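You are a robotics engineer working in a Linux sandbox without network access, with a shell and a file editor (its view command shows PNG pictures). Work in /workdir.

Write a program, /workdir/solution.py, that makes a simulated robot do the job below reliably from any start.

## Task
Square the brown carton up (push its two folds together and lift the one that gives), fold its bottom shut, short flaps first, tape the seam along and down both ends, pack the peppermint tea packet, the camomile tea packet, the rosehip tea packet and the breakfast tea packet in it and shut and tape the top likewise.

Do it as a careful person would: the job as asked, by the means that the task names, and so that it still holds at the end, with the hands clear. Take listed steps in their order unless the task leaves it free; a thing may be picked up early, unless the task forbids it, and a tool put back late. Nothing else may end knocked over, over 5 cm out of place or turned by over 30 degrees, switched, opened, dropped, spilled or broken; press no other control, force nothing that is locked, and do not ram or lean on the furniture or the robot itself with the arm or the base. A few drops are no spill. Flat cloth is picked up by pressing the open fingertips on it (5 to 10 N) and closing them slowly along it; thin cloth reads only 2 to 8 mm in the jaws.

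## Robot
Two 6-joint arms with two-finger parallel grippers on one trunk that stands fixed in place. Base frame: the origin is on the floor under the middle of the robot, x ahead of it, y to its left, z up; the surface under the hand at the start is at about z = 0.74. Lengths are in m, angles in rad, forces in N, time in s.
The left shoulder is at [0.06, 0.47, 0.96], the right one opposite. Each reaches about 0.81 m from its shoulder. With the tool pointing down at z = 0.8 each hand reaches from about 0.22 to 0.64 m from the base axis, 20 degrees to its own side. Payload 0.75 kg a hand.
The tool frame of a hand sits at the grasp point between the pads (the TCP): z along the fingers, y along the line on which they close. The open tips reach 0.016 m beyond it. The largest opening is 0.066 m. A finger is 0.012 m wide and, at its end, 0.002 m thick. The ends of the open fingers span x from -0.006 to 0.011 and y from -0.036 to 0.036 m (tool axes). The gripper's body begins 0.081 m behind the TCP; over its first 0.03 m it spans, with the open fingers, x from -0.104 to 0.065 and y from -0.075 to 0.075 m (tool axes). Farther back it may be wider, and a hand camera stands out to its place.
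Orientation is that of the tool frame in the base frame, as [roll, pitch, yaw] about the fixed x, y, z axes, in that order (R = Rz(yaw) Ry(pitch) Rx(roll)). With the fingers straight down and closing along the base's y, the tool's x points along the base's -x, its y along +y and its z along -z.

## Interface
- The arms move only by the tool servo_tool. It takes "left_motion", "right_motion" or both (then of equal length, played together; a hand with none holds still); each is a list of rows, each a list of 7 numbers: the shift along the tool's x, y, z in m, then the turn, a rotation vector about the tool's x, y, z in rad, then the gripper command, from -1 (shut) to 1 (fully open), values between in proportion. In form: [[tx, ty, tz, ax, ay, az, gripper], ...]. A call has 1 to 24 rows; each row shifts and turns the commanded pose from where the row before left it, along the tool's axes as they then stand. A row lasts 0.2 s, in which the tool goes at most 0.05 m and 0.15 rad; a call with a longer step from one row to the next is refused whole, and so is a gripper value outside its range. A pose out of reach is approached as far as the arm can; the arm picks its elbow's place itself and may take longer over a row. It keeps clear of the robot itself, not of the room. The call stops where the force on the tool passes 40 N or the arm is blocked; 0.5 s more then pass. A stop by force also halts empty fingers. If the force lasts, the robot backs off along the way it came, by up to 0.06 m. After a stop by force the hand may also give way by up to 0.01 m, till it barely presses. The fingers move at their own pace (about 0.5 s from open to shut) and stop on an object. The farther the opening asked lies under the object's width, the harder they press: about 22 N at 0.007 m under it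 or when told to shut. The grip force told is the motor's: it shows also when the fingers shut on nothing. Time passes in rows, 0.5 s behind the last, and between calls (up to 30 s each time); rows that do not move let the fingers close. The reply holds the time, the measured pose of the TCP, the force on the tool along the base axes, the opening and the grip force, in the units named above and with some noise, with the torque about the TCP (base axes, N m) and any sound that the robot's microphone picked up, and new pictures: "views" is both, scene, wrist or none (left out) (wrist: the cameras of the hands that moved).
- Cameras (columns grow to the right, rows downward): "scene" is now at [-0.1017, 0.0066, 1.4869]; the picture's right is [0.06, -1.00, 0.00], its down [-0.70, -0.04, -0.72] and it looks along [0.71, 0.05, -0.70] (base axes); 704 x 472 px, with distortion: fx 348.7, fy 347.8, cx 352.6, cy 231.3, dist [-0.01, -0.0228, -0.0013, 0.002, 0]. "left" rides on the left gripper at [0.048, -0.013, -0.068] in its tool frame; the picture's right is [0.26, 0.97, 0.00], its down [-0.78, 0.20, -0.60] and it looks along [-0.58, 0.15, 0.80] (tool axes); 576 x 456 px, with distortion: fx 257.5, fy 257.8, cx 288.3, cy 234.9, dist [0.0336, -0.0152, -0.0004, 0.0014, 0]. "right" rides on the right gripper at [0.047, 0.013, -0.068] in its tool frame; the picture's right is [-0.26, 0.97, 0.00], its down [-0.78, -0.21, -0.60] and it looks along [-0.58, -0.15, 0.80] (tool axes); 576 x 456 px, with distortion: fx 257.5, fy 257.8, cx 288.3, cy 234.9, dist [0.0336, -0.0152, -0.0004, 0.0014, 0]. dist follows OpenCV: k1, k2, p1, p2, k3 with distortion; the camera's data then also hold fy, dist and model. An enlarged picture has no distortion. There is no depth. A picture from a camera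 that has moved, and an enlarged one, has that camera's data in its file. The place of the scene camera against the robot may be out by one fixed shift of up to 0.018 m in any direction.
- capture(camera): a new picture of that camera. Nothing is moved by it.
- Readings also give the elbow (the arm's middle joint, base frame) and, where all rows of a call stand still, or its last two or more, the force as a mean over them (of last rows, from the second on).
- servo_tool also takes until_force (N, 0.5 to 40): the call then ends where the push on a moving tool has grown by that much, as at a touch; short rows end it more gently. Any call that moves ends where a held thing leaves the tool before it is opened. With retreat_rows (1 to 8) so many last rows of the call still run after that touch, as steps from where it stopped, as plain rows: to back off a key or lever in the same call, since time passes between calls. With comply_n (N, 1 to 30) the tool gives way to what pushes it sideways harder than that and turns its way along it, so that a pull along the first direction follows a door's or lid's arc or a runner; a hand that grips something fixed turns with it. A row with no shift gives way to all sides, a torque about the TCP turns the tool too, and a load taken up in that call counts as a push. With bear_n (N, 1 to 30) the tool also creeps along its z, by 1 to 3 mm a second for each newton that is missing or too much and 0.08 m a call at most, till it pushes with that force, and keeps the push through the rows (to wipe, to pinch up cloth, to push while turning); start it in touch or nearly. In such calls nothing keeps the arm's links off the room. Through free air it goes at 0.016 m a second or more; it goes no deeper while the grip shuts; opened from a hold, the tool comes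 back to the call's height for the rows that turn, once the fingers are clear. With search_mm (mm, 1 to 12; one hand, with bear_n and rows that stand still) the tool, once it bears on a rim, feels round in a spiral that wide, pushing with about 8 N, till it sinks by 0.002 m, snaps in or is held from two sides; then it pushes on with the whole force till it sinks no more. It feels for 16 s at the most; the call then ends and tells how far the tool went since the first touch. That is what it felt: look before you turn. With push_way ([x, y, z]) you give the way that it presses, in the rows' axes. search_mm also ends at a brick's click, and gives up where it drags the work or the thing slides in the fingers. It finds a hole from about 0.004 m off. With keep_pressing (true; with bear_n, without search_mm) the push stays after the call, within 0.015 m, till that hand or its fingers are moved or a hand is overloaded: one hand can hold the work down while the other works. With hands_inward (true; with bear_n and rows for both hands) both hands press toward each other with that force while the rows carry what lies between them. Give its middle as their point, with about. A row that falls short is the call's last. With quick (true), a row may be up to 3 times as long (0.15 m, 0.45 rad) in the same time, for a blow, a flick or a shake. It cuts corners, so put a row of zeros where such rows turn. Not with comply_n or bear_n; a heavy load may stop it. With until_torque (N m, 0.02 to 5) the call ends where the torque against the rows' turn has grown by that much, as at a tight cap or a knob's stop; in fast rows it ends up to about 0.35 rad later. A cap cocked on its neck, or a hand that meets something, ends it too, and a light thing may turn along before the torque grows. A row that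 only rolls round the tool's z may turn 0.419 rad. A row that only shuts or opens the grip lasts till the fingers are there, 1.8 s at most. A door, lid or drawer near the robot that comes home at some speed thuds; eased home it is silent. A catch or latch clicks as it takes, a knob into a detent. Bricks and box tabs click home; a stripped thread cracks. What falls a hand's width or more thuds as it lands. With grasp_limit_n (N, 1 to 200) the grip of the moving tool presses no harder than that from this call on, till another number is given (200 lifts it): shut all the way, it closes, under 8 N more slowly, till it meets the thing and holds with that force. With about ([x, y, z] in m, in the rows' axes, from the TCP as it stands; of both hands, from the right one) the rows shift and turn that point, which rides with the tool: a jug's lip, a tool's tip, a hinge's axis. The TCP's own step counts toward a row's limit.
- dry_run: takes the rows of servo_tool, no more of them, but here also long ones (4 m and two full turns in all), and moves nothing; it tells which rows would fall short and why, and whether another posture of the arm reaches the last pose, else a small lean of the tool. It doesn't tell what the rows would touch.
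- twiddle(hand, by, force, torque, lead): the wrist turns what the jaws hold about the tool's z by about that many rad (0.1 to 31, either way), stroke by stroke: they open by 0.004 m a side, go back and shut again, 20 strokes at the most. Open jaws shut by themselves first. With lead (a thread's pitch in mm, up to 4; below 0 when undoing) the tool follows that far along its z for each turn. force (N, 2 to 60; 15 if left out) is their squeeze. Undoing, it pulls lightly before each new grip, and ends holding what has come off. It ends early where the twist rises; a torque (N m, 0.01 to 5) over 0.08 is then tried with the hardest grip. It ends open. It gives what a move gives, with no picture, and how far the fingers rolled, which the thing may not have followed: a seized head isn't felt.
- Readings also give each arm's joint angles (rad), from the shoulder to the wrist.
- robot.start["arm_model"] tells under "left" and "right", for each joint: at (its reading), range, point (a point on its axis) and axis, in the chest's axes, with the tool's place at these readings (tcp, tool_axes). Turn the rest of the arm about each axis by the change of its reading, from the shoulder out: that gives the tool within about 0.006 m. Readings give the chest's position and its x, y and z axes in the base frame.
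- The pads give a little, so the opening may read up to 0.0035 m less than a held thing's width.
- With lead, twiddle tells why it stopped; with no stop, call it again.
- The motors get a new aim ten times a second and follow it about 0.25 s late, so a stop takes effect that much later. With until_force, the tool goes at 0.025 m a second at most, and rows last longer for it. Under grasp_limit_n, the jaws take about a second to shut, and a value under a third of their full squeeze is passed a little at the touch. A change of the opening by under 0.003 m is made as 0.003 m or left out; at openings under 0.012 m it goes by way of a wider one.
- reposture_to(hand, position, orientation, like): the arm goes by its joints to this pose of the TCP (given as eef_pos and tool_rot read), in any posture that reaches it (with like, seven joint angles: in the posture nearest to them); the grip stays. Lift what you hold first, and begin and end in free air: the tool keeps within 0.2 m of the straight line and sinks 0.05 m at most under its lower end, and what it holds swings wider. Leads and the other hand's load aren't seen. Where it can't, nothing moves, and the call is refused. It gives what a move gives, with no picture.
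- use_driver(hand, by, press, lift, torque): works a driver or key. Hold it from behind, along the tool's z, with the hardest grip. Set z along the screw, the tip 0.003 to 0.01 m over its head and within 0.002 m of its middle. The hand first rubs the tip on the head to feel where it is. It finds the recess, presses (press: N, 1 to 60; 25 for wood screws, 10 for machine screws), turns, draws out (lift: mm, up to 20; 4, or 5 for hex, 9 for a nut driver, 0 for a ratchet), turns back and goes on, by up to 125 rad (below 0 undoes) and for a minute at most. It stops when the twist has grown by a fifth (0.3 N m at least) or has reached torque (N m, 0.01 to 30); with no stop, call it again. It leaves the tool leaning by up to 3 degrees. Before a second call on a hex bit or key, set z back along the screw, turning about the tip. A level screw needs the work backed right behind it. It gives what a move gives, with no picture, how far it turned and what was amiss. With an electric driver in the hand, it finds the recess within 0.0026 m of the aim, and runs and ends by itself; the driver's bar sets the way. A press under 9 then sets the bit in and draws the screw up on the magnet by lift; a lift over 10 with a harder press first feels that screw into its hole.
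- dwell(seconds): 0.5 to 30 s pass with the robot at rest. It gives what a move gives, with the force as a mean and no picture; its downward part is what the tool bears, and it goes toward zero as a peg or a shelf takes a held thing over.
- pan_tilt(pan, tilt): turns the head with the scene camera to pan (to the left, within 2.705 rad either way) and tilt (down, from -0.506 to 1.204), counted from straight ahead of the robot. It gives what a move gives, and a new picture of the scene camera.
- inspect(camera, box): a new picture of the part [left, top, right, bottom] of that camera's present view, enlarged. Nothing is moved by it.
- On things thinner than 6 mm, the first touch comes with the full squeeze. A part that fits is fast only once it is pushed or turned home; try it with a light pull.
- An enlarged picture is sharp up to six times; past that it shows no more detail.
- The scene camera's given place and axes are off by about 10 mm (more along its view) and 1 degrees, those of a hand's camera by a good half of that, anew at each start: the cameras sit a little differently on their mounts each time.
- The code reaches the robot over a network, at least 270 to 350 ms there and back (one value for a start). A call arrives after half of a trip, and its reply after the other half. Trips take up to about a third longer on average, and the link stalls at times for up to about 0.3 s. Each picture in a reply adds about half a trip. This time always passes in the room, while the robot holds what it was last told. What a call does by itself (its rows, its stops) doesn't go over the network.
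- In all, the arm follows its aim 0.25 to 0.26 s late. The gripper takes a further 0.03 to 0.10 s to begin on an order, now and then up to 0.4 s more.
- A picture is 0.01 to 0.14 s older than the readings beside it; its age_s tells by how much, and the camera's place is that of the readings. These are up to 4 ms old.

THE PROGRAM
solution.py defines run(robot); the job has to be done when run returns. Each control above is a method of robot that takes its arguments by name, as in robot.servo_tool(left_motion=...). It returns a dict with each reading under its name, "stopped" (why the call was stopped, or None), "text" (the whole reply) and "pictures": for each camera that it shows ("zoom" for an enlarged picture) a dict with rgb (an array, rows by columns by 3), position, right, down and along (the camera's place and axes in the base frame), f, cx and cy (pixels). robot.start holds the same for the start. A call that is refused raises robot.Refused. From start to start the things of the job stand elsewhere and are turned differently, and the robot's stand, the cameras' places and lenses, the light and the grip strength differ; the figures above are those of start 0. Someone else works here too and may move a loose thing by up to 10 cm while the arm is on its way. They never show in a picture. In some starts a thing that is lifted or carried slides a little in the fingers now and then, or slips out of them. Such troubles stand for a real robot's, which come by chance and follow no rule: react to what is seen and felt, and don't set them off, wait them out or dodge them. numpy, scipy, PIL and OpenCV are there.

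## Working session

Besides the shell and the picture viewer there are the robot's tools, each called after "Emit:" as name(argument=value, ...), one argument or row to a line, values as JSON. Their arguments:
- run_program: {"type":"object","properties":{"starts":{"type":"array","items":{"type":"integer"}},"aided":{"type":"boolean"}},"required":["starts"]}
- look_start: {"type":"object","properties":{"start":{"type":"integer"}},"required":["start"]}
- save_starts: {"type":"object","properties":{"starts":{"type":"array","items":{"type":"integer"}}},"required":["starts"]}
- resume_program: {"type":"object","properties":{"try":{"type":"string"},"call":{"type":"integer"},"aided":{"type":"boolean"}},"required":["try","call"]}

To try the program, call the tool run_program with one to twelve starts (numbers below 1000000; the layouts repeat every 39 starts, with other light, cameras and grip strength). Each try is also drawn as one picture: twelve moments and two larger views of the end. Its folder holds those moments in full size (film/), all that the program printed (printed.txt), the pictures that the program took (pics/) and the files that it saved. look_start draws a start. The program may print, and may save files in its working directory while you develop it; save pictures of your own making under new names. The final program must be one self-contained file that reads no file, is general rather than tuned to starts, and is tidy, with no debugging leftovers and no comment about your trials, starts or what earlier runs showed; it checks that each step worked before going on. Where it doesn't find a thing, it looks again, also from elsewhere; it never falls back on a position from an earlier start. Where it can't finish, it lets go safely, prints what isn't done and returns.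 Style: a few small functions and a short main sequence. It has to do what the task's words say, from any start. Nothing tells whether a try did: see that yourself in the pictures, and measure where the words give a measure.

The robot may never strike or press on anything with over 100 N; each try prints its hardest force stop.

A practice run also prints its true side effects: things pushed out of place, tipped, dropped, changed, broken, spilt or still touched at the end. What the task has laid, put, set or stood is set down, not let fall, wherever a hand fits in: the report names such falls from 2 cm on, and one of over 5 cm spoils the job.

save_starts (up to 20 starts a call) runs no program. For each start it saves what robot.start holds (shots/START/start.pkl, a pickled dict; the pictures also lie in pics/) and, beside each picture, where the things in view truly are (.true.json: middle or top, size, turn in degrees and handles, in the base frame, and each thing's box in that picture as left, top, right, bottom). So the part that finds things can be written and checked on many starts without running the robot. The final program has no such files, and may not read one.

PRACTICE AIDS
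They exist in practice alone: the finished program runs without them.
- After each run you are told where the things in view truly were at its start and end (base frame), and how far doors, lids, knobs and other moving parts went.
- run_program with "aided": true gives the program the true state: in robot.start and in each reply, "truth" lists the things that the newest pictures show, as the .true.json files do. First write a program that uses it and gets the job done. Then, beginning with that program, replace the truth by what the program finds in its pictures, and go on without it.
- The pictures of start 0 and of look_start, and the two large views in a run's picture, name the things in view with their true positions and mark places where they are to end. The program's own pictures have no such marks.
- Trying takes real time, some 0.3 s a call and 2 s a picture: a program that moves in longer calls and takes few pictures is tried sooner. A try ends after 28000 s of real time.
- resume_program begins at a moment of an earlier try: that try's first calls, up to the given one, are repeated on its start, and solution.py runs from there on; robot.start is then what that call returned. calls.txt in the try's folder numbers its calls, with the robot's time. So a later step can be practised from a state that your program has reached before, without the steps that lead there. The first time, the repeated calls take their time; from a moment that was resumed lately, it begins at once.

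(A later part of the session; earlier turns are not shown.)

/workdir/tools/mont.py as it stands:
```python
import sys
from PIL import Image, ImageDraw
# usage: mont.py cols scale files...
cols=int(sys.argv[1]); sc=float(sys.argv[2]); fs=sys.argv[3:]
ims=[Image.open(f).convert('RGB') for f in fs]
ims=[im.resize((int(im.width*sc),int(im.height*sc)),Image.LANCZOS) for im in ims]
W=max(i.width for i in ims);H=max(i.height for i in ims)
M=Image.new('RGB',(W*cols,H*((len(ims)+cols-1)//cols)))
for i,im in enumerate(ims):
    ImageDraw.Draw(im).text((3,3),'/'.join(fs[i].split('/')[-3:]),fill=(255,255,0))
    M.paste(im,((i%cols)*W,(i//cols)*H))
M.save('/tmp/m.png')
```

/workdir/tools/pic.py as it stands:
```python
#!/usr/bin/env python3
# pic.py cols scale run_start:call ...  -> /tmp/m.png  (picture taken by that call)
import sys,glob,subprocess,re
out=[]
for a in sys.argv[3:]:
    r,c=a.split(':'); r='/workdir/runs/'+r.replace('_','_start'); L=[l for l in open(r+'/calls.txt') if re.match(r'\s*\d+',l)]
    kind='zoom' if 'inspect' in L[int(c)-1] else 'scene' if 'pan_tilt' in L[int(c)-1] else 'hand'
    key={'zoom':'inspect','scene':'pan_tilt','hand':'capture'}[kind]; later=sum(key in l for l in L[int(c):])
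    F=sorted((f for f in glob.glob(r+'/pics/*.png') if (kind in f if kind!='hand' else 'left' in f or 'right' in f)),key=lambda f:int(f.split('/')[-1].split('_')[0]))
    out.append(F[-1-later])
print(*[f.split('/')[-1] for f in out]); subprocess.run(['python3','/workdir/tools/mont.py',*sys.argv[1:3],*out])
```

View /tmp/m.png

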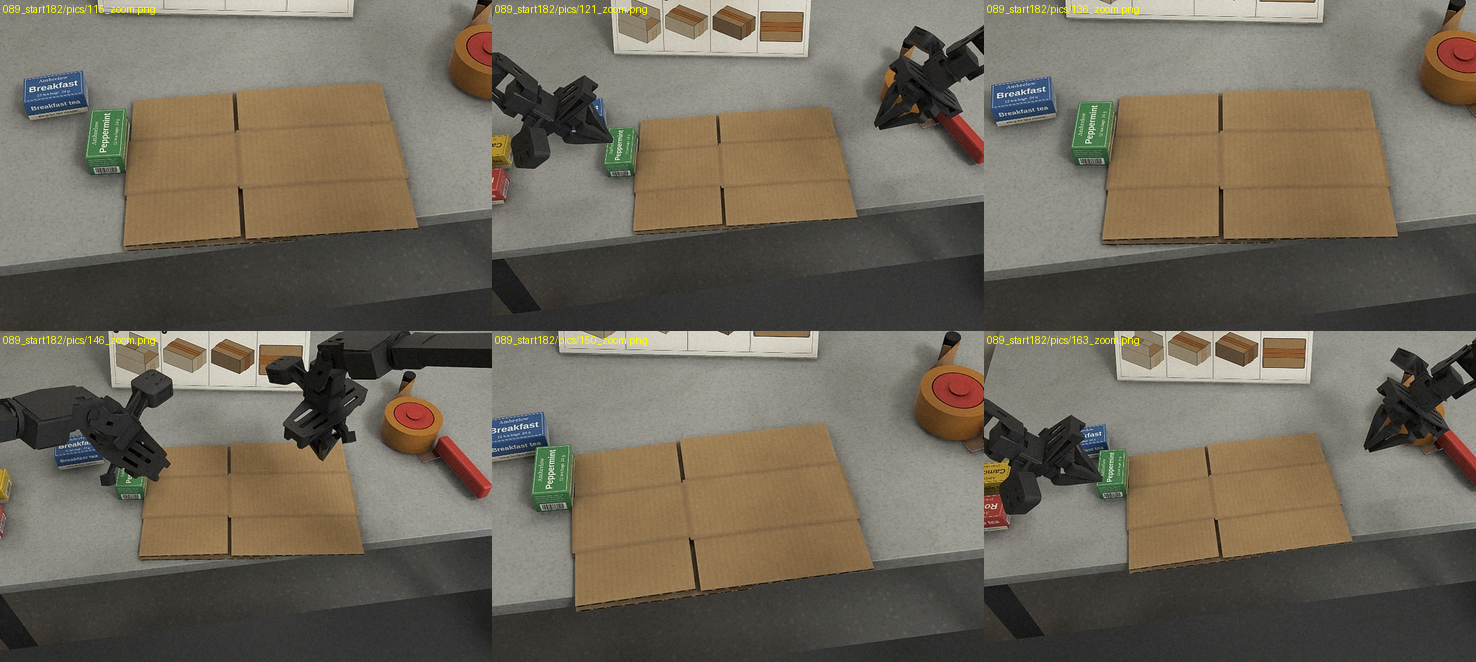

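```bash
cd /workdir && sed -n 845,1020p solution.py
```

```text
HAND = np.array([*product((-0.02, 0.02), np.linspace(-0.075, 0.075, 7), (-0.088, -0.113)),        # rail
                 *product((-0.11, -0.085, -0.06), (-0.024, 0.024), (-0.109, -0.15)),              # camera mount
                 *product((0.063,), (-0.024, 0.024), (-0.085, -0.106)),                           # camera
                 *product((-0.02, 0.02), (-0.052, 0.052), (-0.045,))])                            # finger roots
FINGERS = np.array(list(product((-0.008, 0.008), (-0.032, 0.032), (0,))))
WIDE, PACKET_LOAD = opening(0.062), (0.3, np.zeros(3))


def survey(rig, bench):
    """Choose the places of work, clear of the table's edge and of the tape gun."""
    edge = next(x for x in np.arange(0.2, 0.4, 0.005) if bench.on_table((x, -0.1)) > 0 or x > 0.335)
    bench.note_backdrop()
    bench.gun_home = bench.gun()
    x, gun = max(0.378, edge + 0.095), np.vstack(gun_shape(bench.gun_home))
    right_fold = max(-0.45, *(gun[:, 1] + np.where(np.abs(gun[:, 0] - x) < 0.08, 0.175, 0.07)))
    bench.flat_place = standing(max(x, 0.39), right_fold + LENGTH + 2 * WIDTH, -90)
    bench.station = standing(x, -0.12, -35)
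    bench.packing_place = standing(x, 0.7 * (x - 0.385), 0)
    bench.depth = x + 0.16


def hand_fits(T, packets, others=()):
    return (all(gap(apply(T, FINGERS), P, PACKET) > 0.005 and gap(apply(T, HAND), P, PACKET) > 0.01 for P in packets)
            and all(gap(apply(T, HAND), *other) > 0.012 for other in (*others, (shift(-0.3), (0.49, 1, 0.835))))
            and apply(T, HAND)[:, 2].min() > TABLE + 0.015)


def packet_grips(P, leans=(0,), rolls=(0,), turns=(-1,), reaches=(0.027,)):
    """Hand poses on a packet; by default upright ones near either end, with the camera mount beyond that end."""
    return [P @ turn(Z, end) @ shift(-reach, 0, 0.004 - abs(roll) / 6000) @ turn(X, roll) @ pointing((0, 0, 0), lean(X, degrees), way * Y)
            for roll, degrees, reach, way, end in product(rolls, leans, reaches, turns, (0, 180))]


def raised(arm, T):
    """A pose high enough to pass over the open carton, drawn toward the middle of the arm's side of the table."""
    return pose((*(0.55 * T[:2, 3] + 0.45 * np.array([0.41, 0.22 * arm.side])), 0.985), T[:3, :3])


def fetching(arm, bench, P, packets):
    """Ways to pick up a packet such that it can be lowered into the carton."""
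    return [[Goal(shift(z=0.09) @ T, WIDE), Goal(T, SHUT), shift(z=0.06) @ T, raised(arm, T)]
            for T in packet_grips(P) if hand_fits(T, packets, [(bench.packing_place, BOX)])]


def outline_of(P):
    return apply(P, list(product(np.linspace(-1, 1, 5), (-1, 0, 1), (-1,))) * PACKET)


def lies_well(rig, bench, P, packets, zones, margin):
    return (all(gap(outline_of(P), *zone) > margin for zone in (*zones, (bench.packing_place, BOX + 0.01)))
            and rig.left.choose(fetching(rig.left, bench, P, packets)))


def free_spots(bench, packets, rightmost, leftmost):
    """Places on the table with room for a packet and the fingers, in an order that fills a row; those near an edge come last."""
    margin = max(0.044, bench.table[..., 1].max() / 6)

    def rank(spot):
        return spot[0] - 0.3 * spot[1] + 0.2 * abs(heading(spot[2])[0]) + 40 * max(0, margin - bench.on_table(spot))

    for x, y, yaw in sorted(product(np.arange(0.23, 0.6, 0.015), np.arange(rightmost, leftmost, 0.015), range(-180, 180, 45)), key=rank):
        S = standing(x, y, yaw, TABLE + PACKET[2])
        points = outline_of(S)
        if bench.on_table((x, y)) > 0.022 and points[:, 0].max() < bench.depth and all(gap(points, other, PACKET) > 0.022 for other in packets):
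            yield S


def carrying(arm, bench, P, packets, spots):
    """A way to carry a packet to the first of the spots that suits the arm, if there is one."""
    up = shift(z=0.055)
    grips = [T for T in packet_grips(P, (0, 25, 42), (0, 12, -12, 24, -24), (1, -1), (0, 0.025))
             if hand_fits(T, packets, bench.obstacles) and arm.choose([[T @ shift(z=-0.1), T, up @ T]])][:8]
    for S in spots if grips else ():
        ends = [(T, S @ inv(P) @ T) for T in grips if apart(P, S)[1] < 170 and hand_fits(S @ inv(P) @ T, packets, bench.obstacles)]
        chosen = arm.choose([Goal(T @ shift(z=-0.1), WIDE), Goal(T, SHUT), up @ T, up @ E, shift(z=0.012) @ E,
                             Goal(E, WIDE), E @ shift(z=-0.1)] for T, E in ends)
        if chosen:
            return arm, chosen[0]
    return None


def grasp(rig, bench, name, arm, ways):
    """Shut the hand on a thing by one of the ways, if the thing has stayed in place, and return the rest of that way."""
    grip, *rest = rig.approach({arm: ways})[arm]
    for T in (between(arm.goal, grip.pose, 0.72), grip.pose):
        bench.confirm(name)
        rig.go(arm, T, tolerance=0.01)
    bench.confirm(name)
    rig.go(arm, grip)
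    require(rig.holds(arm), f"the {name} is not in the hand")
    return rest


def laying_back(arm, lifted, middle):
    """Ways back to where a packet is being gripped. The first lays it flat even if it has come to hang from the fingers."""
    place = arm.goal[:3, 3]
    lever = (middle - place) * (1, 1, 0)
    arc = [pose(place + out * lever + up * Z, lifted[:3, :3]) for out, up in ((2.5, 0.1), (2.5, 0.05), (1.3, 0.042), (0.4, 0.02))]
    return [[raised(arm, lifted), *way] for way in (arc, [lifted])]


def pick_up(rig, bench, name, arm, ways, load=PACKET_LOAD, widths=(0.034, 0.054)):
    lifted, *rest = grasp(rig, bench, name, arm, ways)
    arm.load = load
    arm.ways_back = laying_back(arm, lifted.pose, bench.seen[name].middle) if name in PACKETS else [[lifted, lifted]]
    rig.go(arm, lifted)
    require(widths[0] < rig.width(arm) < widths[1], f"the {name} does not sit in the hand")
    return rest


def make_room(rig, bench, zones=()):
    """Move aside the packets that lie in one of the zones or cannot be packed from where they lie.

    One that the left hand cannot get at is first brought nearer by the right hand."""
    packets = {name: bench.packet(name) for name in PACKETS if name not in bench.packed}
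    for name in 3 * sorted(packets, key=lambda name: -packets[name][1, 3]):
        P, others = packets[name], [packets[other] for other in packets if other != name]
        aside = (S for S in free_spots(bench, others, 0.1, 0.5) if lies_well(rig, bench, S, others, zones, 0.012))
        nearer = (S for S in free_spots(bench, others, P[1, 3] + 0.06, 0.11) if S[0, 3] > 0.33 and not bench.obstacles)
        plan = not lies_well(rig, bench, P, others, zones, 0.003) and (
            carrying(rig.left, bench, P, others, aside) or carrying(rig.right, bench, P, others, nearer))
        if plan:
            arm, way = plan
            rig.go(arm, *pick_up(rig, bench, name, arm, [way]))
            arm.load = EMPTY
            rig.rest(arm)
            bench.expect(name, way[-2].pose)
            packets[name] = bench.packet(name)


# ---------------------------------------------------------------- squaring the carton up

def apart(A, B):
    """The distance and the angle between two poses on the table."""
    return np.linalg.norm((A - B)[:2, 3]), abs(yaw_of(inv(A) @ B))


def dragging(arm, way, along, force):
    """Ways for a hand to press on the flat carton and take it through some poses."""
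    out = unit((apply(way[0], along * X) + apply(way[-1], along * X) - 2 * arm.base[:3, 3]) * (1, 1, 0))
    for degrees in (0, 22, 42):
        T = inv(way[0]) @ pointing(apply(way[0], (along, 0, 0.011)), lean(out, degrees), np.cross(Z, out))
        yield [Goal(shift(z=0.03) @ way[0] @ T @ shift(z=-0.06), SHUT), shift(z=0.008) @ way[0] @ T,
               *(Goal(F @ T, push=-force * Z) for F in way), shift(z=0.008) @ way[-1] @ T, shift(z=0.03) @ way[-1] @ T @ shift(z=-0.06)]


def lay_ready(rig, bench):
    """Slide the flat carton to where both hands get at its folds."""
    goal, middle = bench.flat_place, shift(WIDTH)
    zones = [(goal @ shift(-0.1), (0.065, FLAT[1], 0.1)), (goal @ shift(-0.1), (0.16, 0.04, 0.1)), (bench.station, BOX + 0.025)]
    for _ in range(5):
        flat, _ = bench.lying_carton(88, OPENINGS[:1])
        distance, skew = apart(flat @ middle, goal @ middle)
        turning = [between(flat @ middle, goal @ middle, part) @ inv(middle) for part in np.linspace(0, min(1, 50 / (skew + 1)), 4)]
        make_room(rig, bench, zones + [(F @ middle, FLAT + 0.012) for F in turning[1:]])
        if distance < 0.018 and skew < 7:
            return flat
        plans = {rig.left: list(dragging(rig.left, turning, -0.07, 6)), rig.right: list(dragging(rig.right, turning, 0.19, 6))}
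        if skew < 4 or not all(arm.choose(ways) for arm, ways in plans.items()):
            plans = {rig.right: dragging(rig.right, [flat, pose((goal @ middle - flat @ middle)[:3, 3]) @ flat], 0.08, 6)}
        paths = rig.approach(plans)
        bench.confirm("carton")
        rig.move(paths, tolerance=0.03)
        rig.rest(*paths)
    raise Trouble("the flat carton does not slide into place")


GAUGE = 0.0095   # the opening at which, with one fingertip on the table, the other meets the middle of the right fold


def at_fold(flat, side, way, angle=2.0, out=-0.0015, up=0.0):
    """A fingertip against the left (side 1) or right (side -1) fold of the lying carton, which is opened by an angle."""
    fold = shift(-LENGTH, 0, 0.001) if side > 0 else shift(LENGTH, 0, 0.002) @ turn(Y, -angle) @ shift(2 * WIDTH)
    return flat @ pointing(fold[:3, 3] + (-side * out, 0, up), lean(side * X, 40), way * Z) @ shift(y=-way * (side < 0) * GAUGE / 2)
```

```bash
cd /workdir && awk 'NR>=36 && NR<=80' runs/089_start182/calls.txt | tr '\n' ';'; C=$(awk 'NR>=44 && NR<=84 && /inspect/ {print "089_182:"$1}' runs/089_start182/calls.txt | tail -12); python3 tools/pic.py 4 0.55 $C
```

```text
36 123.8 s inspect;37 125.7 s servo_tool;38 126.0 s inspect;39 128.0 s servo_tool;40 128.3 s inspect;41 129.7 s servo_tool;42 131.3 s servo_tool;43 133.2 s servo_tool;44 138.8 s servo_tool;45 140.8 s servo_tool;46 143.3 s servo_tool;47 145.1 s servo_tool;48 150.3 s servo_tool;49 150.7 s inspect;50 152.9 s pan_tilt;51 154.2 s inspect;52 160.3 s servo_tool;53 160.6 s inspect;54 162.6 s servo_tool;55 162.9 s inspect;56 164.9 s servo_tool;57 165.2 s inspect;58 166.6 s servo_tool;59 168.2 s servo_tool;60 170.1 s servo_tool;61 174.1 s servo_tool;62 175.7 s servo_tool;63 177.5 s servo_tool;64 181.8 s servo_tool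;65 182.1 s inspect;66 191.3 s servo_tool;67 191.6 s inspect;68 197.4 s servo_tool;69 199.2 s servo_tool;70 203.9 s servo_tool;71 204.2 s inspect;72 205.8 s inspect;73 207.2 s inspect;74 208.4 s inspect;75 209.7 s inspect;76 212.0 s pan_tilt;77 213.0 s inspect;78 215.8 s inspect;79 221.0 s servo_tool;80 222.8 s reposture_to;068_zoom.png 070_zoom.png 079_zoom.png 082_zoom.png 087_zoom.png 088_zoom.png 089_zoom.png 090_zoom.png 091_zoom.png 093_zoom.png 094_zoom.png 100_zoom.png
```

View /tmp/m.png

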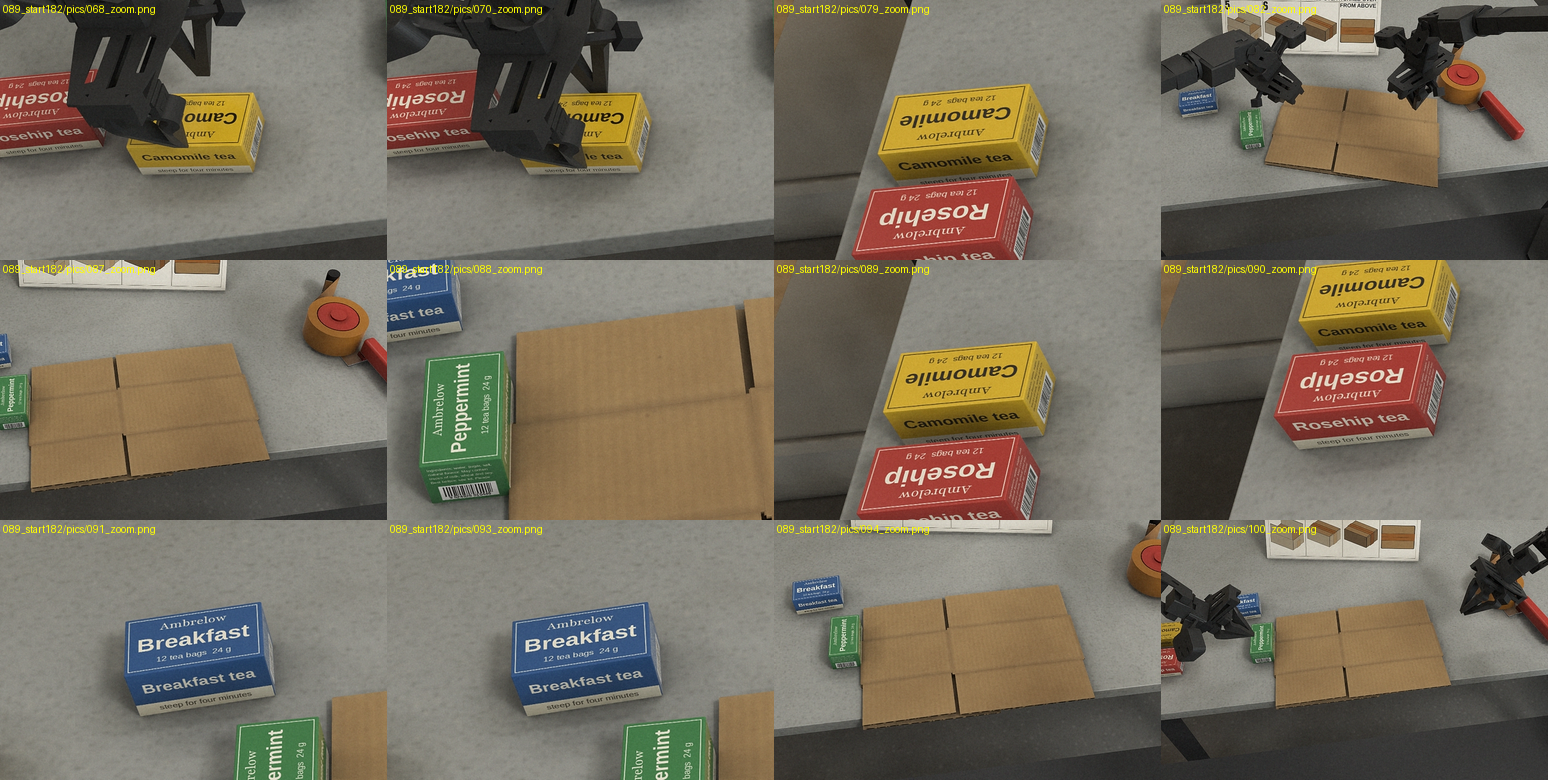

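```bash
cd /workdir && for d in runs/089_start*; do cmp -s solution.py $d/solution.py && echo -n "same " || echo -n "DIFFERS "; done; echo; grep -nE "^(import|from) " solution.py; cat runs/089_start*/printed.txt | sort | uniq -c
```

```text
same same same same same same same same same same 
2:import re
3:from collections import namedtuple
4:from contextlib import suppress
5:from itertools import chain, groupby, product
7:import cv2
8:import numpy as np
9:from scipy.optimize import least_squares, minimize
10:from scipy.spatial.transform import Rotation
     10 The carton is packed and taped.
      1 lay ready: the peppermint tea has been moved
      1 pack: the rosehip tea has been moved
      1 square up: a move was stopped: stopped in row 10 (left hand): the force on the tool passed its limit at 40 N (the readings are from after the stop); the commanded pose is now the measured one
      1 square up: the left hand is not where it was sent
```

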